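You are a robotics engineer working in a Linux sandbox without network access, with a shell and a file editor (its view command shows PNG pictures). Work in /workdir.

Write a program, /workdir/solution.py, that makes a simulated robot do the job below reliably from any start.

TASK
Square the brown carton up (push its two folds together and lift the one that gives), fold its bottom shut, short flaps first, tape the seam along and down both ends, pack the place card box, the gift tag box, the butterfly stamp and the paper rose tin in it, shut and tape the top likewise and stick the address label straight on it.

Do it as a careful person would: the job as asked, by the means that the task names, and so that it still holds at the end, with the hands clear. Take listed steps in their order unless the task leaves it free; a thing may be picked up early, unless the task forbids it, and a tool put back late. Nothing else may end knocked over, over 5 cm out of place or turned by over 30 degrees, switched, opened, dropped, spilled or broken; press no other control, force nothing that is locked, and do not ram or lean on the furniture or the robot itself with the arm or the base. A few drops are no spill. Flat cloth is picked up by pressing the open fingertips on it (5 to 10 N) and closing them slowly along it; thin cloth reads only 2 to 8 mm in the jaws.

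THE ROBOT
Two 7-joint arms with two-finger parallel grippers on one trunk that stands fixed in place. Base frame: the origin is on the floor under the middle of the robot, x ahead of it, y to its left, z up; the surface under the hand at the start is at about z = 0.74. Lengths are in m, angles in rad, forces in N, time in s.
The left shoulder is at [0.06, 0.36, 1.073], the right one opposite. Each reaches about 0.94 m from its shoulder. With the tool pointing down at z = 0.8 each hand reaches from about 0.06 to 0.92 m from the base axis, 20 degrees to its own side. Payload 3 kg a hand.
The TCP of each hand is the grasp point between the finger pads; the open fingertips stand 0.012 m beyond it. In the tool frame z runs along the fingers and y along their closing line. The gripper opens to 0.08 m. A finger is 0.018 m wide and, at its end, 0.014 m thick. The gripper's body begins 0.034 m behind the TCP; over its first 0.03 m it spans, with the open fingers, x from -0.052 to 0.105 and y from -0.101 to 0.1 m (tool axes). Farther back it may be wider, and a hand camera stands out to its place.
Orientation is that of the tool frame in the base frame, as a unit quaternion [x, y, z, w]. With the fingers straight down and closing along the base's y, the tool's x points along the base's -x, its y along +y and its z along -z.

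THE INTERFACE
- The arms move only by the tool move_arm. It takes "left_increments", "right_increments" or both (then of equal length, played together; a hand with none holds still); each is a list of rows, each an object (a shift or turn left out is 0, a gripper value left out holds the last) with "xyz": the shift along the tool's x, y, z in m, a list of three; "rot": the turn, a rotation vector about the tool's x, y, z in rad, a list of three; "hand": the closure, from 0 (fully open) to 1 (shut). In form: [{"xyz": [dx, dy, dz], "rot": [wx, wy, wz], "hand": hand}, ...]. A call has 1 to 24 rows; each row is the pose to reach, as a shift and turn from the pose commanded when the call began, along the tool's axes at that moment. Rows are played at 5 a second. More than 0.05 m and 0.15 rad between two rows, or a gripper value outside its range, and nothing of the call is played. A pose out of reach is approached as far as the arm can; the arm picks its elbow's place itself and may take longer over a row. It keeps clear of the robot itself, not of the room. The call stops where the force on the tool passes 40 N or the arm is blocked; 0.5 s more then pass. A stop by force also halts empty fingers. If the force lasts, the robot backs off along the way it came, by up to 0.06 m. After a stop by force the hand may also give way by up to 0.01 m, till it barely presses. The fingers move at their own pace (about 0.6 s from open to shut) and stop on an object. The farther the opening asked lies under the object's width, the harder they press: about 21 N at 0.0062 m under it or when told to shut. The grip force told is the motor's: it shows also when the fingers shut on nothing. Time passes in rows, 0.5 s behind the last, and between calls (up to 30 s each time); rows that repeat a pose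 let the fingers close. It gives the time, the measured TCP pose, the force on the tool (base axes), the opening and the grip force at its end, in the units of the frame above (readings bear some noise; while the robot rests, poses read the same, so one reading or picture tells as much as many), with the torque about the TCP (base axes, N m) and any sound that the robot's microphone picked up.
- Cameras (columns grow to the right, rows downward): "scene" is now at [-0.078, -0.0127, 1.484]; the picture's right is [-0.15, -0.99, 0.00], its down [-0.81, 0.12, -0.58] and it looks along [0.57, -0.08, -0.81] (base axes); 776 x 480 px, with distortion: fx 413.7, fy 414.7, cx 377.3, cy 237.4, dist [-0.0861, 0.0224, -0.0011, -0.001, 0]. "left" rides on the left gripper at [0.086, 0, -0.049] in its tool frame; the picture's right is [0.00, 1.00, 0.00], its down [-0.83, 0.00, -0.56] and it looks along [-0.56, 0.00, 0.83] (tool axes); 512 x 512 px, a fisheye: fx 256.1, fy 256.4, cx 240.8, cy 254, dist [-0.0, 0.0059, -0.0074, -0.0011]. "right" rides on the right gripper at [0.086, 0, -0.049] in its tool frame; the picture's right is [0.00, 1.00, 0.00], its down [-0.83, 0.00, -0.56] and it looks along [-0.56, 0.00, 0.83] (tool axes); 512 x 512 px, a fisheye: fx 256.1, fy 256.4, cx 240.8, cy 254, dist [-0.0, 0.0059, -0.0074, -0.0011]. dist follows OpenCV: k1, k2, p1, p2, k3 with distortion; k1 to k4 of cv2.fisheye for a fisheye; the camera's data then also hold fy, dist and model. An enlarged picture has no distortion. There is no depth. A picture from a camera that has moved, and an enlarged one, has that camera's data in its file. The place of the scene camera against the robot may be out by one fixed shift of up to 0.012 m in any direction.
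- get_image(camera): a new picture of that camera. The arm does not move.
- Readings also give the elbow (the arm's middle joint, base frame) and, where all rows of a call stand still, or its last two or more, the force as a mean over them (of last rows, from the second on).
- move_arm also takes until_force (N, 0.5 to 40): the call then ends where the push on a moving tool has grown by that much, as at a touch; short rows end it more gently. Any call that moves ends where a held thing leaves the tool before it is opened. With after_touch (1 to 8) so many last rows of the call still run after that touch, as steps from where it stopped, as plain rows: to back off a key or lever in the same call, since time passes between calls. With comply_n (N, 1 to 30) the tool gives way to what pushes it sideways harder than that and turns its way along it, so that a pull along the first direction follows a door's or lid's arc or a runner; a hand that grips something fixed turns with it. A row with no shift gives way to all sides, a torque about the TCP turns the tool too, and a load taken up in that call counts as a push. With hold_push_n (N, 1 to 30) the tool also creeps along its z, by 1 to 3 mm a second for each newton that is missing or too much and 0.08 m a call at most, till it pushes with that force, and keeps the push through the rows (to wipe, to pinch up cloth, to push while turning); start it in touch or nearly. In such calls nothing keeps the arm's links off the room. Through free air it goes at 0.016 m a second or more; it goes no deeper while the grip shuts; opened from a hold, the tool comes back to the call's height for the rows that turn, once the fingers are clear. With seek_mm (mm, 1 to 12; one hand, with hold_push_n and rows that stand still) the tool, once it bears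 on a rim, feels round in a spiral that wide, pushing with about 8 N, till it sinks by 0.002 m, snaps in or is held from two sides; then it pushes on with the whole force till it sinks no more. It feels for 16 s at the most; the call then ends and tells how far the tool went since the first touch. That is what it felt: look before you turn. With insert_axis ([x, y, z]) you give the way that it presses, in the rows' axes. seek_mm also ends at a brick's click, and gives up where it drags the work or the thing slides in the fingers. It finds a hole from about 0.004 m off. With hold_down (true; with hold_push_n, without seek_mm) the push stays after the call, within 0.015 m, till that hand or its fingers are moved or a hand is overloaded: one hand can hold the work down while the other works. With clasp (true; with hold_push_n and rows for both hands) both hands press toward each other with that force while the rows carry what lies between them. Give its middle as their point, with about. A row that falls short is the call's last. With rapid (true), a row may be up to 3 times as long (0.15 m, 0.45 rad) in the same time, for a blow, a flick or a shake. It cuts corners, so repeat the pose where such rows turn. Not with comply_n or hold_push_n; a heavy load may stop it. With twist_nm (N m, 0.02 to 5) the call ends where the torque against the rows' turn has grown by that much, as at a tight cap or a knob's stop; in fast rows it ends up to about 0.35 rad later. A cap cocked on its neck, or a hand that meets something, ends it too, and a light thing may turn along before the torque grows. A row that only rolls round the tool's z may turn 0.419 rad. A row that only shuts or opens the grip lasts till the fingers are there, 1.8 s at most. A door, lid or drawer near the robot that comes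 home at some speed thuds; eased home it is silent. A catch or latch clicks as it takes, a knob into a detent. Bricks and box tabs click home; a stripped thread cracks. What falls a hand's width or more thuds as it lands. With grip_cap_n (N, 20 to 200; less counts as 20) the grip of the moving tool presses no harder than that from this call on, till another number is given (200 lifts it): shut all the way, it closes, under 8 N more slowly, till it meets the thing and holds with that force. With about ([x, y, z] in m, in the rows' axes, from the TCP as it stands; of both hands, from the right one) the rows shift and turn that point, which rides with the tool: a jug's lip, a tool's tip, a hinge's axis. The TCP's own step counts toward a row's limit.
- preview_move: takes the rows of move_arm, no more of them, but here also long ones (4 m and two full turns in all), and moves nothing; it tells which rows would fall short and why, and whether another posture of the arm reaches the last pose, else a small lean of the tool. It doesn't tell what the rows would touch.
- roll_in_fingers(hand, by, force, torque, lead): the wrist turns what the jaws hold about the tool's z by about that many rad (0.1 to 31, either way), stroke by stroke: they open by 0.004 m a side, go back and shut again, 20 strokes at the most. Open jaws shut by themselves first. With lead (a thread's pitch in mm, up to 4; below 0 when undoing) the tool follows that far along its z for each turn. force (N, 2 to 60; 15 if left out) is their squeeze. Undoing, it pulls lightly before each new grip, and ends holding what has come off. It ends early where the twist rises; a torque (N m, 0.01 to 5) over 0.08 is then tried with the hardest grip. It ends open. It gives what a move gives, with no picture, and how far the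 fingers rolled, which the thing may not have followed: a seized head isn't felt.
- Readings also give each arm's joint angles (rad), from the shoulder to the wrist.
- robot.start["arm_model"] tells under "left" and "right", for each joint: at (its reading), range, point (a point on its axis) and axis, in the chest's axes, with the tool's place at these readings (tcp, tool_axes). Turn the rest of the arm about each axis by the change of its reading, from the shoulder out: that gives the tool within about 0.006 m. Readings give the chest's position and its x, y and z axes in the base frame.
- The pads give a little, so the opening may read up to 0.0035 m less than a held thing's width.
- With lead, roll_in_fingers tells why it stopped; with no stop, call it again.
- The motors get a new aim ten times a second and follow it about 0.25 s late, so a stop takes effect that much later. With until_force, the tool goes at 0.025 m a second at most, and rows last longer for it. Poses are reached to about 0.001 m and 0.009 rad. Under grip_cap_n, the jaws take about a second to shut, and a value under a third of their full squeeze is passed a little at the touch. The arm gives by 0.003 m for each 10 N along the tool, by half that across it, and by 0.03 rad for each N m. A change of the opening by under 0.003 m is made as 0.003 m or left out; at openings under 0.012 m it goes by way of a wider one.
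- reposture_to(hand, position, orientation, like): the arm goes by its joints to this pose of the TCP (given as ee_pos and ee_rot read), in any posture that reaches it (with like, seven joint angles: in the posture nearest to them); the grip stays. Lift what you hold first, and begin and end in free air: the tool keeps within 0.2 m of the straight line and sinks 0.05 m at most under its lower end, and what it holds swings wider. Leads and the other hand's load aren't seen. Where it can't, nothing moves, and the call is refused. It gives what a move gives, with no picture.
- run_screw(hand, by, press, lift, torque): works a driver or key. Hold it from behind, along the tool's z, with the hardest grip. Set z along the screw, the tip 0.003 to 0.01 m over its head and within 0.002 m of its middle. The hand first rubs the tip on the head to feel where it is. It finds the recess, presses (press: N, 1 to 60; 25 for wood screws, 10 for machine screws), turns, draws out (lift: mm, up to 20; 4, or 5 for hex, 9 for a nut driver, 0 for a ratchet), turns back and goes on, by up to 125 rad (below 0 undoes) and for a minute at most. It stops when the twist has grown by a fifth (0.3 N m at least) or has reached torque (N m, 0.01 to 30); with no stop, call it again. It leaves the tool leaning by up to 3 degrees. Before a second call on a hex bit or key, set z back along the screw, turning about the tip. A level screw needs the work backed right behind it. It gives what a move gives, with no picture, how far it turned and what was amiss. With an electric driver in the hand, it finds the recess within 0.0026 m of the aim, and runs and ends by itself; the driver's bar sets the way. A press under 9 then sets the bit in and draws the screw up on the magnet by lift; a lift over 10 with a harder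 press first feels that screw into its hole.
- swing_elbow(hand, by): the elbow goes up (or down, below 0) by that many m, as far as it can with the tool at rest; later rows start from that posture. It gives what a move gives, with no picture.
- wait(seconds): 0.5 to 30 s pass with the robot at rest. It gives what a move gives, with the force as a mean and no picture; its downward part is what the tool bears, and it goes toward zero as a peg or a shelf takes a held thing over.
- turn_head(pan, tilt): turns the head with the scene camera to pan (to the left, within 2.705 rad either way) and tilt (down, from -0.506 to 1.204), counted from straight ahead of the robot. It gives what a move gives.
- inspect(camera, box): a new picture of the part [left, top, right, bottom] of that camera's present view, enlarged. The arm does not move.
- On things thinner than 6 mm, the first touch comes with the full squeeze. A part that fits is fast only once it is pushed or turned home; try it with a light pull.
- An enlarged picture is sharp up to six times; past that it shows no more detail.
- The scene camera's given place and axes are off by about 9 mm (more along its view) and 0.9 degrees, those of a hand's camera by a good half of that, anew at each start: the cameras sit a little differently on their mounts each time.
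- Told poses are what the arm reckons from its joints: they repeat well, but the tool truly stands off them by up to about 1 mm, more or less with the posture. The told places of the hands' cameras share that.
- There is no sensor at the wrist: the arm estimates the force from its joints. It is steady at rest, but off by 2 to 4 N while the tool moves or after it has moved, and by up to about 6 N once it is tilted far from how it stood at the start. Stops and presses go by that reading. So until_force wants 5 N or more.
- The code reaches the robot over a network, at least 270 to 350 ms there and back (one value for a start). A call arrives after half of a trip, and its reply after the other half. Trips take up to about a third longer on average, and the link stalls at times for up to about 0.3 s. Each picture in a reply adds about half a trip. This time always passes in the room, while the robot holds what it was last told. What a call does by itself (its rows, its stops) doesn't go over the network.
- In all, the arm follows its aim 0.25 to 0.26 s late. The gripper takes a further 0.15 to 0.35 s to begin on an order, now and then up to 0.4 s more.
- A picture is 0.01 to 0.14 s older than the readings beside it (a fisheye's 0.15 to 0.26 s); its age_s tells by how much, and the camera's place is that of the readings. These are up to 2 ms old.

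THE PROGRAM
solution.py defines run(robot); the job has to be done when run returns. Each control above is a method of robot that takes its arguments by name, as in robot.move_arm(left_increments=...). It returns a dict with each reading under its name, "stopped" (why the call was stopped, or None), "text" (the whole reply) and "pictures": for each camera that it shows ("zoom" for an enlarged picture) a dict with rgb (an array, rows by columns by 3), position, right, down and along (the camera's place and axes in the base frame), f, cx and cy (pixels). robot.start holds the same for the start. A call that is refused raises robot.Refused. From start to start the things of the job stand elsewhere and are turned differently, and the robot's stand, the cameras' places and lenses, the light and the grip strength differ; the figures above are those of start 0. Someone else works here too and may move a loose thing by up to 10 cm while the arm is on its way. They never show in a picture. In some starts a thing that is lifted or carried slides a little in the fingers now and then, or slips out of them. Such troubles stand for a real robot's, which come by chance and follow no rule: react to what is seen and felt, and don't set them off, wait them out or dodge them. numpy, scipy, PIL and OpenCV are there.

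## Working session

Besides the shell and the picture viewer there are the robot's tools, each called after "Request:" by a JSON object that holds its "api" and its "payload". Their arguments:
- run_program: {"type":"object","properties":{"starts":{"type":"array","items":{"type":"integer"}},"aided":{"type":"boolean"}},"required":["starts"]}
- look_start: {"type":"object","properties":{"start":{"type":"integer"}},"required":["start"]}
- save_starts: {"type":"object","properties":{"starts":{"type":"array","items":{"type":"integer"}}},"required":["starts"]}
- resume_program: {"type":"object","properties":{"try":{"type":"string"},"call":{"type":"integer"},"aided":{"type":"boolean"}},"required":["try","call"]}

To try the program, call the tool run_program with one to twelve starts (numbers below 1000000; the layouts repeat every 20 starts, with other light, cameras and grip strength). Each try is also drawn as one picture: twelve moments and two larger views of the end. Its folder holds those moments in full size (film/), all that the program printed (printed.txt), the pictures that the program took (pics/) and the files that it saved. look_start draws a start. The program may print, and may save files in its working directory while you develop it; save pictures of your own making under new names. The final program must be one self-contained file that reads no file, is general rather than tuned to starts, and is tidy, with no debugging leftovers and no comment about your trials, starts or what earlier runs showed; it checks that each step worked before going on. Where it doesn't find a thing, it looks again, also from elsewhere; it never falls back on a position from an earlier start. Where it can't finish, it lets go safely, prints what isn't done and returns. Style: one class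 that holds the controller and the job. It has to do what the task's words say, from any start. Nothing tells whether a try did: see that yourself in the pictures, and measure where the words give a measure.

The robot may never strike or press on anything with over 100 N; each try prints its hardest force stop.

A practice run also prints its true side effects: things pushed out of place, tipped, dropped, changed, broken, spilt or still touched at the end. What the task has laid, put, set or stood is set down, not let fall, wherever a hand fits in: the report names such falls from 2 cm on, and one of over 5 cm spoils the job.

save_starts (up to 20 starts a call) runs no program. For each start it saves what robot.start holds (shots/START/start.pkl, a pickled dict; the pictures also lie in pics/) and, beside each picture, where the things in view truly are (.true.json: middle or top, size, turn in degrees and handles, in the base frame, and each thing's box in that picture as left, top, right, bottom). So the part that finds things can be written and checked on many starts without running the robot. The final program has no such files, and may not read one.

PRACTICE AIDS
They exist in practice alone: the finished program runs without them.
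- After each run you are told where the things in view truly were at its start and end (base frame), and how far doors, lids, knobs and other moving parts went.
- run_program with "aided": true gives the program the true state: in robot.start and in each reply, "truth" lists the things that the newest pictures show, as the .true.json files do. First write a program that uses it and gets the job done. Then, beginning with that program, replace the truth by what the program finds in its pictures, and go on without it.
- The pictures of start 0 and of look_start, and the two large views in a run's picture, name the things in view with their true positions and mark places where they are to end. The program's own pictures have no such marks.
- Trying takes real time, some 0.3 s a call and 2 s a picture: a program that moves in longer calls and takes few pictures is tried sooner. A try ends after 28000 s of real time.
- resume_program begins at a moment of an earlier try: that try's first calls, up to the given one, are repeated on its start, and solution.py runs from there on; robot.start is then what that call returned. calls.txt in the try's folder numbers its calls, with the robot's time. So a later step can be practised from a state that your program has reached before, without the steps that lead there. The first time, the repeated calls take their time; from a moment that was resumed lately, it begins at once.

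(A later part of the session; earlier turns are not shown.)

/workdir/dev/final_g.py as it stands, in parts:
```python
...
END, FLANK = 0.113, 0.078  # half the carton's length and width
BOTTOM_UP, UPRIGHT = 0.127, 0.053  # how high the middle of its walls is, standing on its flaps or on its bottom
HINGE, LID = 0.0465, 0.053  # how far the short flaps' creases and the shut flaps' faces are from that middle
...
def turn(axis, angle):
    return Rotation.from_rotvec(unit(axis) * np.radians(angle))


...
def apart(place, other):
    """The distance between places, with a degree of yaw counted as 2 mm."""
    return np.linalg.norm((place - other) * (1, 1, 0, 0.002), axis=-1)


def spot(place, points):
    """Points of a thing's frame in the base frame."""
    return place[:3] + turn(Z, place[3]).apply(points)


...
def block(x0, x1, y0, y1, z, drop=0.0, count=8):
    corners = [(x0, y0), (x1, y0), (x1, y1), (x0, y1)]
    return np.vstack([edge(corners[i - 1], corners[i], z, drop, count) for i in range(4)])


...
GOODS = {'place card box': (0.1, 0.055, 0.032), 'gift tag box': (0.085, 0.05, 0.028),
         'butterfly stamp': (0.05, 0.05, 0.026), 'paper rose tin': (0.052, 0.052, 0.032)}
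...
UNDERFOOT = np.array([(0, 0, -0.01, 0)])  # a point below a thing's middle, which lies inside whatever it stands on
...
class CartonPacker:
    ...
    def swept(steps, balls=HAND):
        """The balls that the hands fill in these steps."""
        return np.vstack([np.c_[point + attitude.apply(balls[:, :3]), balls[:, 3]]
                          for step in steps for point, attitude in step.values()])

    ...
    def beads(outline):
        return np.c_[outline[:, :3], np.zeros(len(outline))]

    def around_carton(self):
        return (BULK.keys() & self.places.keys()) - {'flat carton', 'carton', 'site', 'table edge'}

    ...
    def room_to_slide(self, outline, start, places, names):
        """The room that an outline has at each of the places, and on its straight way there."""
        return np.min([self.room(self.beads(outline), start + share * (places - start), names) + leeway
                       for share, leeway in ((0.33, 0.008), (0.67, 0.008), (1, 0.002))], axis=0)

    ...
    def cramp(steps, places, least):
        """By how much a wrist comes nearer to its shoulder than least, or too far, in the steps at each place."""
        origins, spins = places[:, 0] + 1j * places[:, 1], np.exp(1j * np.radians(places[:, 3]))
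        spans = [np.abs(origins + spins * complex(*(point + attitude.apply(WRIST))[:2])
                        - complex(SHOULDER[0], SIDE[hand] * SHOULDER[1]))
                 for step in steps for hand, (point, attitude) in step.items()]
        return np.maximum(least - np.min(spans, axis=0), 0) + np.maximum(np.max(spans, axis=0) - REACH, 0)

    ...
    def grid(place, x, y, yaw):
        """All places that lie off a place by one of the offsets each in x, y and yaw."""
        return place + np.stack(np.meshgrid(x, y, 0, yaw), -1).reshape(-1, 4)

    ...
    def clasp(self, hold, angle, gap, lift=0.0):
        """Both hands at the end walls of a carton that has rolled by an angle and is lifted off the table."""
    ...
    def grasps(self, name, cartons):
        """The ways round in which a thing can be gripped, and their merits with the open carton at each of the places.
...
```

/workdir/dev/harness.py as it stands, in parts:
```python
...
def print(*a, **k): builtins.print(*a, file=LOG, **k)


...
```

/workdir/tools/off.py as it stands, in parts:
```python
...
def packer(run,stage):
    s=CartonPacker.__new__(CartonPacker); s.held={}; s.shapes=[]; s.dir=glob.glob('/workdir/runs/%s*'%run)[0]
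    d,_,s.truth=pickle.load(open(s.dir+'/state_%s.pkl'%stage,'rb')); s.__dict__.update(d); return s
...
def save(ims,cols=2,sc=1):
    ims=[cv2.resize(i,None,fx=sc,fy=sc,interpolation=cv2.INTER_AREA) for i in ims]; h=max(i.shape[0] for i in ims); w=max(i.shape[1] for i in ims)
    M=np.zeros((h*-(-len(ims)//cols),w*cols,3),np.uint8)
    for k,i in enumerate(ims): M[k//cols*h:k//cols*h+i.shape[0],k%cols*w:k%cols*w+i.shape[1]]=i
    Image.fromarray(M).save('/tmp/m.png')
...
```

```bash
cd /workdir && sed -n 1,60p src/00_head.py && cat src/30_poses.py
```

```text
"""Squares up, tapes, packs and labels a carton with two arms.

Lengths are in m and angles in degrees (joint angles in rad). A hand's pose is (position, Rotation) and a step
is {hand: pose}. A thing's place is (x, y, z, yaw), with z the level that it stands on. The carton's own frame
has y along its seam, so that x points away from the robot at a yaw of 0.
"""
import re

import cv2
import numpy as np
from scipy.ndimage import map_coordinates, median_filter
from scipy.optimize import least_squares
from scipy.spatial.transform import Rotation

X, Y, Z = np.eye(3)
SIDE = {'left': 1, 'right': -1}
OTHER = {'left': 'right', 'right': 'left'}
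AXES = ('right', 'down', 'along')
TABLE = 0.74
SHOULDER = np.array([0.06, 0.36, 1.073])  # the left one
REACH = 0.74  # how far a wrist can go from its shoulder, seen from above, and still rise and sink
END, FLANK = 0.113, 0.078  # half the carton's length and width
BOTTOM_UP, UPRIGHT = 0.127, 0.053  # how high the middle of its walls is, standing on its flaps or on its bottom
HINGE, LID = 0.0465, 0.053  # how far the short flaps' creases and the shut flaps' faces are from that middle
FEEDER = 0.075  # how high the label lies in its own frame
BOARD = 0.006  # how thick the board is on which the goods lie
DROOP = 0.005  # how much lower the handle of an upturned gun is, midway in its rocking on the hub
SPREAD = 44  # how far long flaps lean out after they have been bent level
TIP, TIP_EDGE, WRIST = np.array([(0, 0, 0.0123), (0.0088, 0, 0.0123), (0, 0, -0.207)])  # in the tool frame
BATCH = 500  # how many places are weighed at a time, which bounds the memory in use


def unit(v):
    return np.asarray(v, float) / np.linalg.norm(v)


def turn(axis, angle):
    return Rotation.from_rotvec(unit(axis) * np.radians(angle))


def heading(yaw):
    return turn(Z, yaw).apply(X)


def wrap(angle, period=360):
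    return (angle + period / 2) % period - period / 2


def frame(z, x):
    """The tool frame with its fingers along z and its camera toward x."""
    z = unit(z)
    x = unit(x - z * (x @ z))
    return Rotation.from_matrix(np.c_[x, np.cross(z, x), z])


DOWN = frame(-Z, -X)


def bring(part, point, attitude):
    """The pose that brings a part of the tool to a point."""
    # ------------------------------------------------------------------ steps, in the frame of the thing worked on

    @staticmethod
    def inward(hand, point, tilt, roll=0):
        """The fingertips' edge at a point, the fingers tilted from straight down toward the other hand."""
        side = SIDE[hand]
        return bring(TIP_EDGE, point, turn(Y, roll) * turn(X, -side * tilt) * frame(-Z, -side * Y))

    def on_flat(self, height):
        """Both hands on top of the flat carton."""
        return {'left': self.inward('left', (0.035, 0.09, height - 0.0045), 0),
                'right': self.inward('right', (0.035, -0.225, height), 0)}

    def at_folds(self, angle, squeeze, right_tilt=8, left_angle=0, left_tilt=8, shift=0):
        """The fingertips in the two folds, the right one raised by an angle round the crease between them."""
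        crease = np.array([0, shift - 0.11, 0.0037])
        return {'left': self.inward('left', crease + turn(X, left_angle).apply(Y) * (0.22 - squeeze), left_tilt),
                'right': self.inward('right', crease - turn(X, -angle).apply(Y) * (0.15 - squeeze), right_tilt)}

    def raising(self, gape=2):
        """The steps that open a flat carton which already gapes by an angle."""
        return [self.at_folds(*row) for row in (
            (gape, -0.009), (gape, 0.009), (gape + 4, 0.009), (gape + 10, 0.007), (gape / 2 + 19, 0.004), (30, 0.002),
            (40, 0.0015, 20, 3, 30, -0.01), (52, 0.0015, 19, 6, 48, -0.025), (65, 0.0015, 12, 8, 58, -0.04),
            (78, 0.002, 6, 9, 63, -0.05), (92, 0.0035, 0, 9, 65, -0.05))]

    def overbending(self):
        bending = [(angle, np.interp(angle, (106, 127), (0.0035, 0.002)), -3)
                   for angle in (99, 106, 113, 120, 127, 133)]
        easing = [(angle, (angle - 100) * 4e-5, 0) for angle in (125, 115, 105, 95, 84)]
        return [{'right': self.at_folds(*row, shift=-0.05)['right']} for row in bending + easing]

    def squaring(self):
        """The steps that need room beside the flat carton."""
        return self.raising() + [shifted(self.clasp(STAND_UP, 0, 0.02), y * Y) for y in (-0.055, -0.085)]

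    def clasp(self, hold, angle, gap, lift=0.0):
        """Both hands at the end walls of a carton that has rolled by an angle and is lifted off the table."""
        (x0, x1, z0, z1), (x, z), roll = hold
        spin = turn(Y, angle)
        height = lift - spin.apply([(a, 0, b) for a in (x0, x1) for b in (z0, z1)])[:, 2].min()
        point = spin.apply((x, 0, z)) + height * Z
        return {hand: self.inward(hand, point + side * (END + gap) * Y, 83, roll + angle)
                for hand, side in SIDE.items()}

    @staticmethod
    def at_short_flaps(hinge, angle, radius, tilt, face=1):
        """The inner finger of each open hand on the outer (1) or inner (-1) face of a short flap."""
        step = {}
        for hand, side in SIDE.items():
            attitude = turn(X, -side * tilt) * DOWN
            along, normal = turn(X, side * angle).apply([Z, side * face * Y])
            rim = min((TIP - side * y * Y for y in (0.04, 0.054)), key=lambda part: attitude.apply(part) @ normal)
            middle = TIP - side * 0.047 * Y
            lead = 0.003 + attitude.apply(middle - rim) @ normal
            step[hand] = bring(middle, (0, side * 0.11, hinge) + radius * along + lead * normal, attitude)
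        return step

    @staticmethod
    def at_long_flaps(hinge, angle, radius, tilt, face=1):
        """The left hand on the far long flap and the right hand on the near one."""
        step = {}
        for hand, side in SIDE.items():
            along, normal = turn(Y, -side * angle).apply([Z, side * face * X])
            lead = 0.003 + 0.0088 * abs(np.cos(np.radians(angle + tilt)))
            step[hand] = bring(TIP, (side * 0.076, 0, hinge + 0.004) + radius * along + lead * normal,
                               turn(Y, side * tilt) * DOWN)
        return step

    @staticmethod
    def beside_long_flaps(hinge, spread):
        """The fingers just outside the edges of the long flaps, which lean out by an angle."""
        reach = 0.101 + 0.076 * np.sin(np.radians(spread))
        return {hand: bring(TIP, (side * reach, 0, hinge + 0.043), turn(Y, side * (15 - spread / 3)) * DOWN)
                for hand, side in SIDE.items()}

    @staticmethod
    def at_corners(diagonal, height, gap):
        """Two opposite corners of the carton, each between the half-open fingers of a hand."""
        step = {}
        for hand, side in SIDE.items():
            corner, out = side * np.array([diagonal * FLANK, END, 0]), side * unit((diagonal, 1, 0))
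            step[hand] = bring(TIP, corner + (gap - 0.0162) * out + height * Z, frame(-Z, out))
        return step

    @staticmethod
    def on_seam(top):
        return {'left': bring(0 * TIP, (0, 0.07, top), turn(X, -25) * frame(-Z, Y))}

    @staticmethod
    def at_gun(tilt, point):
        """The right hand on the gun's handle, its camera toward the nose."""
        return {'right': (np.array(point, float), turn(Y, -tilt) * frame(-Z, X))}

    @staticmethod
    def on_handle():
        """The right hand on the top of the gun's handle, where it passes over the label feeder, leaning forward."""
        return {'right': (np.array([0.043, 0, 0.0475]), turn(Y, 15) * DOWN)}

    @staticmethod
    def at_butt(facing, angle=0):
        """The right hand on the butt of a gun raised about its nose, the camera toward that (1) or away (-1)."""
        lean = np.interp(angle, (0, 40), (0 if facing > 0 else -18, HANG))
        return {'right': (NOSE + turn(Y, angle).apply(BUTT - NOSE), turn(Y, -lean) * frame(-Z, facing * X))}

    @staticmethod
    def hanging(facing, lean):
        """The right hand high over the gun's place, the gun hanging from it by its butt."""
        return {'right': (BUTT + (0.1, 0, 0.36), turn(Y, -lean) * frame(-Z, facing * X))}

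    @staticmethod
    def at_goods(name):
        """The left hand across a thing, pitched so that its camera stays above the carton's wall."""
        pitch, along, _, _ = STOWAGE[name]
        return {'left': (np.array([along, 0, GOODS[name][2] - 0.003]), turn(Y, -pitch) * frame(-Z, X))}

    @staticmethod
    def on_top(hand, point, yaw, tilt):
        """The shut fingertips on a point, the hand leaning toward its camera by an angle."""
        return {hand: bring(TIP + np.sign(tilt) * (TIP_EDGE - TIP), point, turn(Z, yaw) * DOWN * turn(Y, -tilt))}

    @staticmethod
    def at_label(hand, along, height):
        """The fingertips over the label's middle line, slanting so that they close across its faces.

        The hand comes in askew, which keeps its wrist off the right shoulder."""
        attitude = turn(Y, 55) * turn(Z, -30) * frame(X, -Y)
        return {hand: bring(TIP - 0.007 * X, (along, 0, FEEDER + height), attitude)}

    @staticmethod
    def on_label(hand, along, height, tilt=0):
        """The fingertips on the label's middle line, the hand leaning out over its free end."""
        return {hand: bring(TIP, (along, 0, FEEDER + height), turn(Y, tilt) * frame(-Z, X))}

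    def with_roller(self, along, height, lean):
        """The right hand with the gun's roller over the seam, at a distance right of the middle."""
        gun = turn(X, lean) * Rotation.from_matrix(np.c_[-Z, Y, X])
        point, attitude = self.at_gun(*GUN_HELD)['right']
        return {'right': ((0, -along, height) + gun.apply(point - ROLLER), gun * attitude)}
```

```bash
cd /workdir && grep -n "    def " src/50_tape.py | tr '\n' ' ' && awk '/def sight|def grasp\(|def grippable|def drag|def bear_on/{p=1} /    def /{if(!/def sight|def grasp\(|def grippable|def drag|def bear_on/)p=0} p' src/50_tape.py; cat tools/build.py; ls dev | tail -30; cat dev/dev.py 2>/dev/null | head -80
```

```text
3:    def sight(self, name, step, height, gap, onward, slack=1): 15:    def grasp(self, name, step, width, onward=(), spare=0.022, tolerance=0.008): 32:    def grippable(self, name, grasp, opening, carton): 50:    def bear_on(self, name, hand, top, goal, things): 54:        def merit(yaw, tilt): 70:    def gun_stand(self, steps, *others, home=None, work=np.zeros((0, 4))): 83:    def grasp_gun(self, step, onward): 89:    def slide_gun(self, choose): 103:    def over_gun(self, place, other): 115:    def take_gun(self, goal): 126:    def put_gun_down(self): 139:    def ground_gun(self): 150:    def topple_gun(self): 163:    def right_gun(self, name): 176:    def retrieve_gun(self, name): 178:        def plan(facing): 207:    def swivel(start, end): 215:    def tidy_gun(self): 222:    def hold_shut(self, mid): 232:    def release_flaps(self): 236:    def stroke(self, top): 238:        def steps(*rows): 241:        def roll(*rows, pace): 259:    def taped(self, top): 274:    def tape_half(self, mid): 287:    def taping(self, mid):     def sight(self, name, step, height, gap, onward, slack=1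):
        """Hovers over a step onto a thing. Tells whether the hand's camera shows the thing where it was.

        With more slack, less of it has to show and it may be farther off."""
        (hand,), place = step, self.places[name]
        self.hover(place, step, height, gap, onward)
        if self.see(name, self.look(hand), shown=1 / slack):
            return apart(self.places[name], place) < 0.012 * slack
        self.rest()
        self.find(name)
        return False

    def grasp(self, name, step, width, onward=(), spare=0.022, tolerance=0.008):
        """Takes a step onto a thing and grips it. Gives up if the thing is elsewhere than it was."""
        (hand,), opening, before = step, width + spare, backed(step, 0.04)
        if not self.sight(name, step, 0.09, opening, onward):
            return False
        place = self.places[name]
        self.play(place, before)
        if (self.play(place, step, pace=0.005, until_force=14)
                and self.see(name, self.look(hand), shown=0.7) and apart(self.places[name], place) < tolerance):
            self.places[name] = place
            self.grip(hand, 0)
            if abs(self.gap(hand) - width) < 0.006:
                return True
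            self.grip(hand, opening)
        self.play(place, before, pace=0.01)
        return False

    def grippable(self, name, grasp, opening, carton):
        """Whether the hand has room for a grasp on a thing. If not, it drags the thing by its top to where it has."""
        (hand,), place, (foot, top) = grasp, self.places[name], DRAGGED[name]
        things = {*self.around_carton(), carton} - {name, self.stray, 'board'}
        places = self.grid(place, np.arange(-18, 19) * 0.007, np.arange(-18, 19) * 0.007, 0)
        room, way = self.room_to_grip(grasp, opening, places, things), apart(places, place)
        if room[way.argmin()] > -0.001:
            return True
        level = self.on_board(places) if place[2] > TABLE else self.room_to_slide(foot, place, places, ['board'])
        room = np.min([room, level, self.room_to_slide(foot, place, places, things),
                       self.room(np.array([(*top[:2], -0.01, 0.02)]), places, ['table edge'])], axis=0)
        goal = self.roomiest(places, room, 0.1 * way + self.cramp([grasp], places, 0.3) / 4)
        if self.bear_on(name, hand, top, goal, things):
            self.shift([hand], (goal - self.places[name])[:3], pace=0.005)
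            self.places[name] = np.append(goal[:3], self.places[name][3])
            self.shift([hand], 0.03 * Z, pace=0.01)
        return False

    def bear_on(self, name, hand, top, goal, things):
        """Presses the shut fingertips on a point of a thing, the hand turned clear of others from here to a goal.

        Gives up if the thing is elsewhere than it was."""
"""build.py final | build.py FIRST LAST [-v names] [-r run] [-x extra.py]"""
import sys,glob,base64,pickle,zlib
src=''.join(open(f).read() for f in sorted(glob.glob('/workdir/src/*.py'))); a=sys.argv[1:]
if a[0]!='final':
    opt=lambda k: a[a.index(k)+1] if k in a else None
    first,last=int(a[0]),int(a[1]); saved=None
    if opt('-r'):
        d=glob.glob('/workdir/runs/%s*'%opt('-r'))[0]; f=glob.glob(d+'/**/state_%s.pkl'%(opt('-s') or first),recursive=True)[0]; st=pickle.load(open(f,'rb'))
        import numpy as np
        st[0].setdefault('arms',pickle.load(open(d+'/joints.pkl','rb'))[1] if glob.glob(d+'/joints.pkl') else pickle.load(open('/workdir/shots/0/start.pkl','rb'))['arm_model'])
        if st[0].get('scene'): st[0]['scene']['rgb']=np.zeros((*st[0]['scene']['rgb'].shape[:2],0),np.uint8)
        saved=base64.b64encode(pickle.dumps(st)).decode(); print('resume',d.split('/')[-1],'call',st[1])
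    src+='\nFIRST,LAST,VERBOSE,SAVED=%r\n'%((first,last,(opt('-v') or '').split(','),saved),)+open('/workdir/dev/harness.py').read()
    src+=open(opt('-x')).read() if opt('-x') else '\ndef EXTRA(s): pass\n'
open('/workdir/solution.py','w').write(src); compile(src,'solution.py','exec')
src_ctx9
via.py
x1.py
x2.py
x3.py
x30.py
x31.py
x32.py
x33.py
x34.py
x35.py
x36.py
x37.py
x38.py
x39.py
x4.py
x40.py
x41.py
x42.py
x43.py
x44.py
x45.py
x46.py
x47.py
x48.py
x49.py
x5.py
x50.py
x51.py
x52.py
```

```bash
cd /workdir && sed -n 50,69p src/50_tape.py; cat dev/harness.py; ls -t dev/x*.py | head -3; for f in $(ls -t dev/x*.py | head -2); do echo "## $f"; cat $f; done; for d in runs/*; do ls $d/state_[6-9].pkl $d/state_10.pkl 2>/dev/null; done | tail -30; sed -n 60,150p src/00_head.py | grep -n "^def "
```

```text
    def bear_on(self, name, hand, top, goal, things):
        """Presses the shut fingertips on a point of a thing, the hand turned clear of others from here to a goal.

        Gives up if the thing is elsewhere than it was."""
        def merit(yaw, tilt):
            step = self.on_top(hand, top, yaw - place[3], tilt)
            room = min(*self.room(self.swept([step]), ends, things), 0.012,
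                       *self.clearance(self.swept([step]), ends[:1], place, DRAGGED[name][2:]))
            return room - np.hypot(yaw / 4, tilt) / 8000 - self.cramp([step], ends, 0.28).max() / 4, yaw, tilt

        place = self.places[name]
        ends = np.array([place, goal])
        _, yaw, tilt = max(merit(yaw, tilt) for yaw in range(-180, 180, 20) for tilt in (-55, -40, -20, 0, 20, 35))
        step = self.on_top(hand, top, yaw - place[3], tilt)
        if not self.sight(name, step, 0.09, 0, [placed(goal, step)], slack=2):
            return False
        self.play(self.places[name], shifted(step, 0.006 * Z), pace=0.005, until_force=10)
        self.press(hand, -Z, 10, 0.025)
        return True



# ======================= practice harness =======================
import pickle, base64, traceback, sys
np.set_printoptions(precision=3, suppress=True, linewidth=200)
import builtins
LOG = open('log.txt', 'w', buffering=1)
def print(*a, **k): builtins.print(*a, file=LOG, **k)


class Dev(CartonPacker):
    calls = 0
    elbow = 0
    last = None
    truth = {}
    rel = {}

    def prepare(self, hand, pose, steps, **k):
        self.leeways = []; n = Dev.calls; super().prepare(hand, pose, steps, **k)
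        now = np.array([self.state[hand + '_joint angles']]); a = self.leeways[0]; fr = [f.name for f in traceback.extract_stack() if f.name not in ('hover', 'approach', 'prepare', 'grasp', 'grasp_gun')][-1]
        b = self.strain(hand, now, self.aim[hand], [{hand: pose}, *steps])[0] if Dev.calls > n else a
        if b > 1.0 or 'P' in VERBOSE and Dev.calls > n: print('  #%d STRAIN' % Dev.calls, fr, hand, '%.2f -> %.2f (best %.2f)' % (a, b, min(self.leeways[:2])), now[0].round(1))

    def strain(self, *a):
        r = super().strain(*a); self.leeways.append(r.min(initial=9)); return r

    def call(self, control, **k):
        Dev.calls += 1
        before = {h: (list(self.state[h + '_joint angles']), self.aim[h][0].copy(), self.aim[h][1].as_quat()) for h in SIDE}; t0 = self.state['time_s']
        r = super().call(control, **k)
        self.note(control, k, before, t0, r)
        for t in r.get('truth') or []:
            self.truth[t['name']] = t
        for h, n in self.held.items():
            m = {'gun': 'red parcel tape gun', 'label': 'address label'}.get(n, n)
            if n != 'label' and any(t['name'] == m for t in r.get('truth') or []) and control != 'get_image' and control != 'inspect':
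                t = self.truth[m]; p, R = self.pose(h)
                rel = np.r_[R.inv().apply(np.array(t['centre']) - p), R.inv().apply(np.array(t['handles'][0]) - p) if n == 'gun' else []] * 1e3
                old = Dev.rel.get(h)
                if old is None or old[0] != n or np.abs(rel - old[1]).max() > 2.5:
                    print('  #%d INHAND' % Dev.calls, n, np.round(rel), 'tilt', t['tilt'], 'gap %.4f' % self.gap(h), traceback.extract_stack()[-4].name); Dev.rel[h] = (n, rel)
        for h in SIDE:
            if h not in self.held: Dev.rel.pop(h, None)
        if 'right_elbow' in r and r['right_elbow'][1] < (self.wall or -0.72) + 0.04 and r['right_elbow'][1] < Dev.elbow - 0.005:
            Dev.elbow = r['right_elbow'][1]; print('  #%d ELBOW' % Dev.calls, np.round(r['right_elbow'], 3), [f.name + ':%d' % f.lineno for f in traceback.extract_stack()[-6:-2]])
        if control == 'preview_move' and 'every row' not in r['text']: print('  #%d PREVIEW' % Dev.calls, list(k), [f.name for f in traceback.extract_stack()[-6:-3]], r['text'][22:160].replace('\n', ' '))
        if r.get('stopped') and 'set_down' not in [f.name for f in traceback.extract_stack()]: print('  #%d STOP' % Dev.calls, r['stopped'][:120], [f.name for f in traceback.extract_stack()[-5:-1]])
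        if VERBOSE and control in ('move_arm', 'reposture_to'):
            fr = [f for f in traceback.extract_stack() if f.name not in ('call', 'move', 'play', 'shift', 'grip', 'rise', 'press', 'repose', 'hover', 'rest', 'roll', 'fold')][-1]
            if fr.name in VERBOSE and not (self.last == (fr.lineno, tuple(np.round(self.force('right') / 3))) and fr.name == 'stroke') and not any(f.name in ('rest', 'hover') for f in traceback.extract_stack()):
                print('  #%d %s:%d' % (Dev.calls, fr.name, fr.lineno), *[h[0] + str(np.round(self.force(h), 1)) + ' %.3f' % self.gap(h) for h in SIDE if h + '_increments' in k or k.get('hand') == h], self.folds() if 'F' in VERBOSE else '', self.gun() if 'G' in VERBOSE and self.held.get('right') == 'gun' else '', *([np.round(self.state[h + '_joint angles'], 1) for h in SIDE if h + '_increments' in k or k.get('hand') == h] if 'Q' in VERBOSE else []))
            self.last = (fr.lineno, tuple(np.round(self.force('right') / 3)))
        return r

    jlog = []

    def note(self, control, k, before, t0, r):
        if control in ('move_arm', 'reposture_to', 'preview_move', 'swing_elbow'):
            Dev.jlog.append(dict(n=Dev.calls, control=control, k=k, before=before, dt=self.state['time_s'] - t0, stopped=r.get('stopped'), text=r.get('text', '')[:300] if control == 'preview_move' else '',
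                                 after={h: (list(self.state[h + '_joint angles']), *[np.array(self.state[h + e]) for e in ('_ee_pos', '_ee_rot', '_elbow', '_force')]) for h in SIDE},
                                 stack=[f.name for f in traceback.extract_stack()[-10:-2]]))

    def repose(self, hand, pose, like):
        before = {h: (list(self.state[h + '_joint angles']), self.aim[h][0].copy(), self.aim[h][1].as_quat()) for h in SIDE}; t0 = self.state['time_s']
        Dev.calls += 1; rp = self.robot; me = self
        class Spy:
            Refused = rp.Refused
            def reposture_to(s, **k):
                try: return rp.reposture_to(**k)
                except rp.Refused as e: me.why = str(e); raise
        self.robot = Spy()
        try: ok = super().repose(hand, pose, like)
        finally: self.robot = rp
        self.note('reposture_to', dict(hand=hand, like=list(like), ok=ok), before, t0, {})
        fr = [f.name for f in traceback.extract_stack()]
        if not ok: print('  #%d repose' % Dev.calls, hand, fr[-4:-2], np.round(like, 1), self.why[:110])
        return ok

    def folds(self):
        return ' '.join(sorted(''.join(w[0] for w in n.split()[2:]) + '%d' % t['now'] for n, t in self.truth.items() if n.startswith('brown carton') and 'now' in t and abs(t['now']) >= 1 and 'left wall' not in n and 'back wall' not in n))

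    def gun(self):
        t = self.truth['red parcel tape gun']; p, R = self.pose('right'); h = np.array(t['handles'][0]); d = R.inv().apply(np.array(t['centre']) - h)
        beta = np.degrees(np.arctan2(d[2], d[0])); q = turn(Y, beta).apply(R.inv().apply(p - h))
        return 'gun beta %.1f side %.1f a %.1f b %.1f c %.1f' % (beta, d[1] * 1e3, q[0] * 1e3, q[1] * 1e3, -q[2] * 1e3)

    def true_place(self, n):
        if n == 'tipped gun':
            t = self.truth['red parcel tape gun']; h = np.array(t['handles'][0]); d = np.array(t['centre']) - h; th = np.arctan2(d[2], np.hypot(*d[:2])) + 0.178; yaw = np.degrees(np.arctan2(d[1], d[0]))
            return np.array([*(h + (0.1268 * np.cos(th) + 0.026 * np.sin(th)) * heading(yaw))[:2], 0.74, yaw])
        m = {'flat carton': 'brown carton', 'carton': 'brown carton', 'gun': 'red parcel tape gun', 'upturned gun': 'red parcel tape gun', 'label': 'address label', 'laid label': 'address label', 'feeder': 'address label', 'board': 'order board', 'leaflet': 'carton leaflet'}.get(n, n)
        if m not in self.truth: return None
        t = self.truth[m]; c = np.array(t['centre']); y = t['yaw']
        if 'gun' in n: c = np.array(t['handles'][0])
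        if n in ('flat carton', 'label', 'laid label', 'feeder', 'leaflet', 'carton') or 'box' in n: y += 90
        if n == 'leaflet': c = c - heading(y) * 0.0965
        if n == 'carton' and 'brown carton back wall' in self.truth:
            c = (c + self.truth['brown carton back wall']['centre']) / 2
        return np.r_[c, y]

    def err(self, n):
        t = self.true_place(n)
        if t is None: return ''
        e = self.places[n] - t
        return '%s %.1f %.1f %.1f' % (n[:6], e[0] * 1e3, e[1] * 1e3, 0 if 'tin' in n else wrap(e[3], 90 if 'stamp' in n or n == 'carton' else 180))

    def fit(self, *a, **k):
        r = super().fit(*a, **k); self.scores = getattr(self, 'scores', []) + [r[1]]; return r

    def see(self, name, picture, *a, **k):
        old = self.places[name]; self.scores = []; ok = super().see(name, picture, *a, **k)
        if 'S' in VERBOSE or name == 'laid label' or (not ok and name != 'label'): print('  #%d see' % Dev.calls, name, ok, 'score %.2f' % max(self.scores), 'moved', np.round((self.places[name] - old)[[0, 1, 3]] * (1e3, 1e3, 1), 1), 'err', self.err(name))
        elif apart(self.places[name], old) > 0.025 and 'survey' not in [f.name for f in traceback.extract_stack()]: print('  #%d MOVED' % Dev.calls, name, np.round((self.places[name] - old)[[0, 1, 3]] * (1e3, 1e3, 1), 1), 'err', self.err(name), [f.name for f in traceback.extract_stack()[-5:-1]])
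        return ok

    def taped(self, top):
        ok = super().taped(top); print('  #%d taped' % Dev.calls, ok, self.err('carton')); return ok

    def recover(self, trouble):
        print('TROUBLE at call', Dev.calls, 't %.0f' % self.state['time_s'], [f.name + ':%d' % f.lineno for f in traceback.extract_tb(trouble.__traceback__)[1:]])
        for h in SIDE: print('TROUBLE', h, self.pose(h)[0], self.force(h), np.round(self.state[h + '_joint angles'], 2))
        self.look('scene'); Dev.calls += 0
        return super().recover(trouble)

    def look(self, camera, near=None):
        p = super().look(camera, near)
        if traceback.extract_stack()[-2].name in ('peel_label', 'fallen_gun', 'lay_label'):
            pickle.dump((p, dict(self.places), dict(self.truth), self.pose('right'), self.pose('left')), open('look_%s_%d.pkl' % (traceback.extract_stack()[-2].name, Dev.calls), 'wb'))
        return p

    def dump(self, tag):
        pickle.dump(({k: v for k, v in self.__dict__.items() if k not in ('robot', 'state', 'aim')}, Dev.calls, self.truth), open('state_%s.pkl' % tag, 'wb'))


def run(robot):
    if 'arm_model' not in robot.start: robot.start['arm_model'] = pickle.loads(base64.b64decode(SAVED))[0]['arms']
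    s = Dev(robot)
    if SAVED:
        d, Dev.calls, Dev.truth = pickle.loads(base64.b64decode(SAVED)); s.wall = -0.8; s.__dict__.update(d)
    try:
        for k, (what, *actions) in list(enumerate(s.steps()))[FIRST:LAST]:
            if not all(s.attempt(a) for a in actions): raise RuntimeError('gave up: ' + what)
            if s.scene is not None: s.scene = {**s.scene, 'rgb': np.broadcast_to(np.uint8(0), s.scene['rgb'].shape)}
            s.dump(k + 1); Dev.elbow = 0
            print('== %d %s: call %d t %.0f' % (k + 1, what, Dev.calls, s.state['time_s']), s.places.get('carton', ''), s.folds() if 'carton' in s.places else '', s.err('carton') if 'carton' in s.places else 'wall %.2f' % s.wall)
            if 'pack' in what: print('   ', *['%s %s' % (n[:5], np.round(np.r_[turn(Z, -s.places['carton'][3]).apply(s.truth[n]['centre'] - s.places['carton'][:3]) * 1e3, s.truth[n]['yaw'] or 0, s.truth[n].get('tilt', 0)])) for n in GOODS if n not in s.places])
        if LAST > 13:
            s.look('scene', s.places['carton']); t = s.truth['address label']; f = s.truth['brown carton front top flap']; w = s.truth['brown carton']['yaw']
            print('LABEL off', np.round(turn(Z, -w).apply(np.array(t['centre']) - f['centre']) * 1e3), 'yaw', wrap(t['yaw'] - w - 90, 180), t['foot_top_z'])
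        EXTRA(s)
    except Exception:
        print('FAILED at call', Dev.calls, repr(sys.exc_info()[1]), [f.name + ':%d' % f.lineno for f in traceback.extract_tb(sys.exc_info()[2])[1:]])
        for h in SIDE: print(h, s.pose(h)[0], s.force(h), np.round(s.state[h + '_joint angles'], 2))
        s.look('scene')
    pickle.dump((Dev.jlog, robot.start.get('arm_model')), open('joints.pkl', 'wb'))
    import resource; print('PEAK MB', resource.getrusage(resource.RUSAGE_SELF).ru_maxrss // 1024, 'cpu', round(resource.getrusage(resource.RUSAGE_SELF).ru_utime))
dev/x52.py
dev/x51.py
dev/x50.py
## dev/x52.py

def EXTRA(s):
    s.places['carton'] = s.places.pop('flat carton'); s.shapes = []
    rng = np.random.default_rng(int(abs(s.places['gun'][0]) * 1e6))
    topple = s.topple; lie = s.lie
    def t2(name, failures): print('  TOPPLE', name, failures, s.places[name], '#%d' % Dev.calls); topple(name, failures)
    def l2(*a):
        s.scores = []; r = lie(*a); print('  LIE', r[0], np.round(s.scores, 2)); return r
    s.topple, s.lie = t2, l2
    for n in ['gift tag box'] * 3 + ['place card box', 'paper rose tin']:
        def drop():
            s.take(n); p, R = s.aim['left']
            q = R * turn(X, rng.uniform(-25, 25)) * turn(Y, rng.uniform(-25, 25)); h = rng.uniform(0.05, 0.22)
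            s.move({'left': (p + h * Z, q)}, roughly=True); s.held.clear(); s.grip('left', 0.08)
            s.stray, s.places[n] = n, np.append(s.pose('left')[0][:2], (TABLE, 0)); s.rest()
        if not s.attempt(drop): return
        s.look('scene'); t = s.truth[n]
        print('DROP', n, t['centre'], 'tilt', t['tilt'], 'yaw', t['yaw'], t['foot_top_z'])
        ok = s.attempt(lambda: None)
        s.rest(); s.look('scene'); t = s.truth[n]; print('  END', ok, t['centre'], 'tilt', t['tilt'], s.err(n), 'z %.3f' % s.places[n][2])
        if not ok: return
## dev/x51.py

def EXTRA(s):
    s.held = {}; s.stray = 'place card box'; s.opened = True
    s.look('scene')
    s.places['carton'] = np.array([0.422, 0.006, 0.74, -15.0]); s.places['site'] = s.places['carton'].copy()
    s.places.pop('flat carton'); s.places['gun'] = s.true_place('gun'); s.places['gun'][2] = TABLE
    s.shapes = standing(UPRIGHT, -SPREAD, True); s.places['place card box'] = np.array([0.47, 0.23, TABLE, 0])
    Dev.calls = 297
    topple = s.topple; lie = s.lie
    def t2(name, failures): print('  TOPPLE', name, failures, s.places[name], '#%d' % Dev.calls); topple(name, failures); print('  TO', s.places[s.stray])
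    def l2(*a):
        s.scores = []; r = lie(*a); print('  LIE', r[0], np.round(s.scores, 2)); return r
    s.topple, s.lie = t2, l2
    print(s.attempt(lambda: s.pack('place card box')))
    s.look('scene'); print(s.truth['place card box'])
runs/111_start254/state_10.pkl
runs/111_start254/state_6.pkl
runs/111_start254/state_7.pkl
runs/111_start254/state_8.pkl
runs/111_start254/state_9.pkl
runs/111_start255/state_10.pkl
runs/111_start255/state_6.pkl
runs/111_start255/state_7.pkl
runs/111_start255/state_8.pkl
runs/111_start255/state_9.pkl
runs/111_start256/state_10.pkl
runs/111_start256/state_6.pkl
runs/111_start256/state_7.pkl
runs/111_start256/state_8.pkl
runs/111_start256/state_9.pkl
runs/111_start257/state_10.pkl
runs/111_start257/state_6.pkl
runs/111_start257/state_7.pkl
runs/111_start257/state_8.pkl
runs/111_start257/state_9.pkl
runs/111_start258/state_10.pkl
runs/111_start258/state_6.pkl
runs/111_start258/state_7.pkl
runs/111_start258/state_8.pkl
runs/111_start258/state_9.pkl
runs/111_start259/state_10.pkl
runs/111_start259/state_6.pkl
runs/111_start259/state_7.pkl
runs/111_start259/state_8.pkl
runs/111_start259/state_9.pkl
5:def blend(pose, other, share):
11:def rows_through(start, steps, pace=0.045):
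24:def apart(place, other):
29:def spot(place, points):
34:def placed(place, step):
39:def course(place, steps):
43:def within(place, inner):
48:def shifted(step, shift):
52:def backed(step, way):
57:def wrist(hand, pose):
62:def overhead(step, height=1.05):
73:def edge(start, end, z, drop=0.0, count=8):
81:def block(x0, x1, y0, y1, z, drop=0.0, count=8):
86:def disc(x, y, radius, z, drop=0.0, count=24):
91:def lying(reach, *angles):
```

```bash
cd /workdir && ls runs/*/state_7.pkl | sed 's#runs/##; s#/state_7.pkl##' | tr '\n' ' ' && cat > /tmp/bh.py <<'EOF'
exec(open('/workdir/tools/off.py').read())
seen=set()
for f in sorted(glob.glob('/workdir/runs/1[0-9][0-9]_*/state_7.pkl'))[::-1]:
    run=f.split('/')[-2]; lay=int(run.split('start')[1])%20
    if lay in seen: continue
    seen.add(lay); s=packer(run,7); site=s.places['site']
    for g in list(GOODS)[:3]: s.places.pop(g,None)
    name='paper rose tin'; lf=turn(Z,-site[3]).apply(s.places['leaflet'][:3]-site[:3]); ed=turn(Z,-site[3]).apply(s.places['table edge'][:3]-site[:3])
    out=[]
    for x,y in ((0.11,0.05),(0.11,-0.05),(0.15,0.05),(0.15,-0.05),(0.18,0.0)):
        s.places[name]=np.append(spot(site,(x,y,0)),0)
        if s.room(UNDERFOOT+(0,0,0.03,0.026),s.places[name][None],['leaflet'])[0]<0: out.append('   --   '); continue
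        places=s.grid(site,np.arange(-16,5)*0.01,np.arange(-15,16)*0.01,0); things=s.around_carton()
        foot=block(-FLANK,FLANK,-END,END,0)
        hold=((0,0,-UPRIGHT,0),(0,HINGE),0); cl=s.clasp(hold,0,0.02)
        room=np.min([s.room(s.swept([cl]),places,things),s.room_to_slide(foot,site,places,things),s.room(s.beads(foot*0.8),places,['table edge'])],axis=0)
        gain=s.grasps(name,places)[1].max(0)
        m=np.minimum(room,gain)-0.03*apart(places,site)-s.cramp([cl],places,0.25)/4; k=m.argmax()
        out.append('%4.0f>%3.0f(%d,%d)'%(gain[apart(places,site).argmin()]*1e3,min(room[k],gain[k])*1e3,*np.round((places[k]-site)[:2]*100)))
    print(run,site[:2].round(2),'leaf',lf[:2].round(2),'edge %.2f'%(site[0]-s.places['table edge'][0]),*out)
EOF
python3 /tmp/bh.py
```

```text
066_start7 074_start3 074_start5 074_start9 079_start20 079_start21 079_start22 079_start23 079_start24 079_start26 079_start27 079_start28 080_start31 080_start32 080_start33 080_start34 080_start35 080_start36 080_start37 081_start45 081_start48 081_start50 081_start52 081_start53 081_start54 081_start58 082_start70 082_start72 082_start74 082_start78 083_start90 083_start94 083_start99 091_start100 091_start101 091_start102 091_start103 091_start104 091_start106 091_start107 091_start108 091_start109 092_start110 092_start111 092_start112 092_start113 092_start114 092_start116 092_start117 092_start118 092_start119 093_start120 093_start121 093_start122 093_start123 093_start124 093_start125 093_start126 093_start132 093_start135 093_start136 099_start219 104_start212 104_start216 104_start218 104_start219 108_start220 108_start223 108_start225 108_start227 108_start231 108_start234 108_start236 108_start238 109_start220 109_start223 109_start227 109_start231 109_start234 109_start236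 110_start240 110_start241 110_start242 110_start243 110_start244 110_start245 110_start246 110_start247 110_start248 110_start249 111_start250 111_start251 111_start253 111_start254 111_start255 111_start256 111_start257 111_start258 111_start259 111_start259 [0.42 0.14] leaf [ 0.22 -0.02] edge 0.19  -66> 13(-10,7)  -66> 13(-10,6)  -45> -3(-8,1)  -45> 20(-9,6)  -27> -8(-4,1)
111_start258 [0.44 0.01] leaf [0.22 0.08] edge 0.16  -66> 18(-6,-14)  -66> -2(-7,6)  -45> 20(-5,-10)  -45> 12(-6,4)  -27>  6(-4,4)
111_start257 [0.5  0.06] leaf [ 0.23 -0.02] edge 0.17  -66> 19(-7,-12)  -66> -1(-9,4)  -45> 15(-5,-9)  -45> 16(-7,3)  -27>  1(-5,2)
111_start256 [0.52 0.23] leaf [ 0.26 -0.09] edge 0.19  -66> 20(-9,-9)  -66> 19(-8,11)  -45> 20(-6,-9)  -45> 20(-8,9)  -27>  6(-6,0)
111_start255 [0.49 0.06] leaf [ 0.21 -0.06] edge 0.16  -66> 10(-6,-11)  -66>  9(-7,8)    --     -45>  6(-7,8)    --   
111_start254 [0.51 0.07] leaf [0.17 0.03] edge 0.23  -66>  7(-9,-5)  -66> 18(-13,5)    --     -47> -8(-7,2)    --   
111_start253 [0.49 0.11] leaf [ 0.19 -0.05] edge 0.26  -66> 18(-8,-9)  -66> 20(-14,3)    --     -45> -4(-7,3)    --   
111_start251 [0.58 0.06] leaf [0.29 0.01] edge 0.15  -66> 13(-4,-14)  -66> -3(-6,7)  -45> 16(-5,-9)  -56>  7(-6,2)  -27> 12(-5,3)
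111_start250 [0.44 0.23] leaf [ 0.2  -0.03] edge 0.21  -66> 18(-8,-9)  -66> 20(-3,12)    --     -45>  8(-9,1)    --   
110_start249 [0.52 0.1 ] leaf [0.17 0.07] edge 0.19  -66> 16(-9,-8)  -66>  8(-10,4)    --     -45> -5(-7,3)    --   
110_start248 [0.53 0.09] leaf [0.29 0.03] edge 0.15  -66> 18(-5,-14)  -66> 15(-5,10)  -45> 19(-5,-10)  -45> 18(-4,8)  -27> 20(-5,9)
110_start247 [0.51 0.14] leaf [ 0.26 -0.09] edge 0.18  -66> 19(-7,-12)  -66>  6(-9,6)  -45> 17(-6,-9)  -45> 18(-8,1)  -27>  3(-5,2)
110_start246 [0.57 0.04] leaf [0.28 0.01] edge 0.14  -66>  5(-4,-13)  -66> 10(-5,9)  -45> 12(-5,-9)  -56> 12(-5,7)  -27> 12(-5,3)
110_start245 [0.5  0.16] leaf [0.21 0.05] edge 0.22  -66> 20(-9,-9)  -66> 18(-12,6)  -45>  9(-9,1)  -45> 20(-10,2)  -27> -1(-5,1)
110_start244 [0.52 0.1 ] leaf [ 0.33 -0.11] edge 0.14  -66> 16(-4,-15)  -66> 19(-4,12)  -45> 19(-4,-13)  -45> 19(-3,10)  -27> 18(-4,4)
110_start243 [0.57 0.05] leaf [ 0.27 -0.01] edge 0.14  -66> 16(-4,-15)  -66> 20(-3,12)  -45> 17(-4,15)  -56> 16(0,14)  -27> 12(-4,1)
110_start242 [0.56 0.08] leaf [ 0.27 -0.09] edge 0.18  -66> 19(-7,-12)  -66> 10(-8,7)  -45>  5(-8,4)  -46> 18(-7,4)  -27>-17(-1,0)
110_start241 [0.5  0.14] leaf [ 0.25 -0.06] edge 0.22  -66> 20(-10,-8)  -66> 18(-12,1)  -45> 20(-10,2)  -45> 20(-10,2)  -27> 17(-6,3)
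110_start240 [0.42 0.03] leaf [ 0.24 -0.11] edge 0.19  -66> 18(-5,-15)  -66> 11(-10,8)  -45>  3(-3,-11)  -45> 15(-7,5)  -27> -7(-4,5)
104_start212 [0.53 0.19] leaf [ 0.18 -0.06] edge 0.25  -66>  6(-8,-8)  -66> 20(-3,12)    --     -47> -7(-7,3)    --   
```

```bash
cd /workdir && python3 - <<'EOF'
import numpy as np
from PIL import Image
im=Image.open('runs/153_start360/pics/423_left.png').convert('RGB'); a=np.array(im).astype(float)
def hs(x,y):
    p=a[y-2:y+3,x-2:x+3].mean((0,1)); w=a[60:70,330:340].mean((0,1)); r,g,b=p/w; v=(r+g+b)/3; c=(r-(g+b)/2+0.866j*(g-b))/(v+0.1); return p.round(), round(v,2), round(np.degrees(np.angle(c))), round(abs(c),2)
for n,xy in dict(stamp=(100,118),stamp2=(128,145),floor=(165,150),floor2=(75,140),farwall=(130,210),flap=(130,260),nearflap=(120,55),butterfly=(112,133)).items(): print(n,hs(*xy))
im.crop((0,10,260,310)).resize((780,900),Image.LANCZOS).save('/tmp/m.png')
EOF
```

```text
stamp (array([139., 112.,  75.]), np.float64(0.74), 40, np.float64(0.36))
stamp2 (array([132., 103.,  69.]), np.float64(0.69), 37, np.float64(0.37))
floor (array([52., 40., 27.]), np.float64(0.27), 32, np.float64(0.33))
floor2 (array([56., 43., 29.]), np.float64(0.29), 32, np.float64(0.33))
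farwall (array([32., 23., 12.]), np.float64(0.15), 35, np.float64(0.41))
flap (array([77., 60., 42.]), np.float64(0.41), 34, np.float64(0.32))
nearflap (array([98., 77., 54.]), np.float64(0.52), 33, np.float64(0.33))
butterfly (array([71., 53., 56.]), np.float64(0.41), -34, np.float64(0.15))
```

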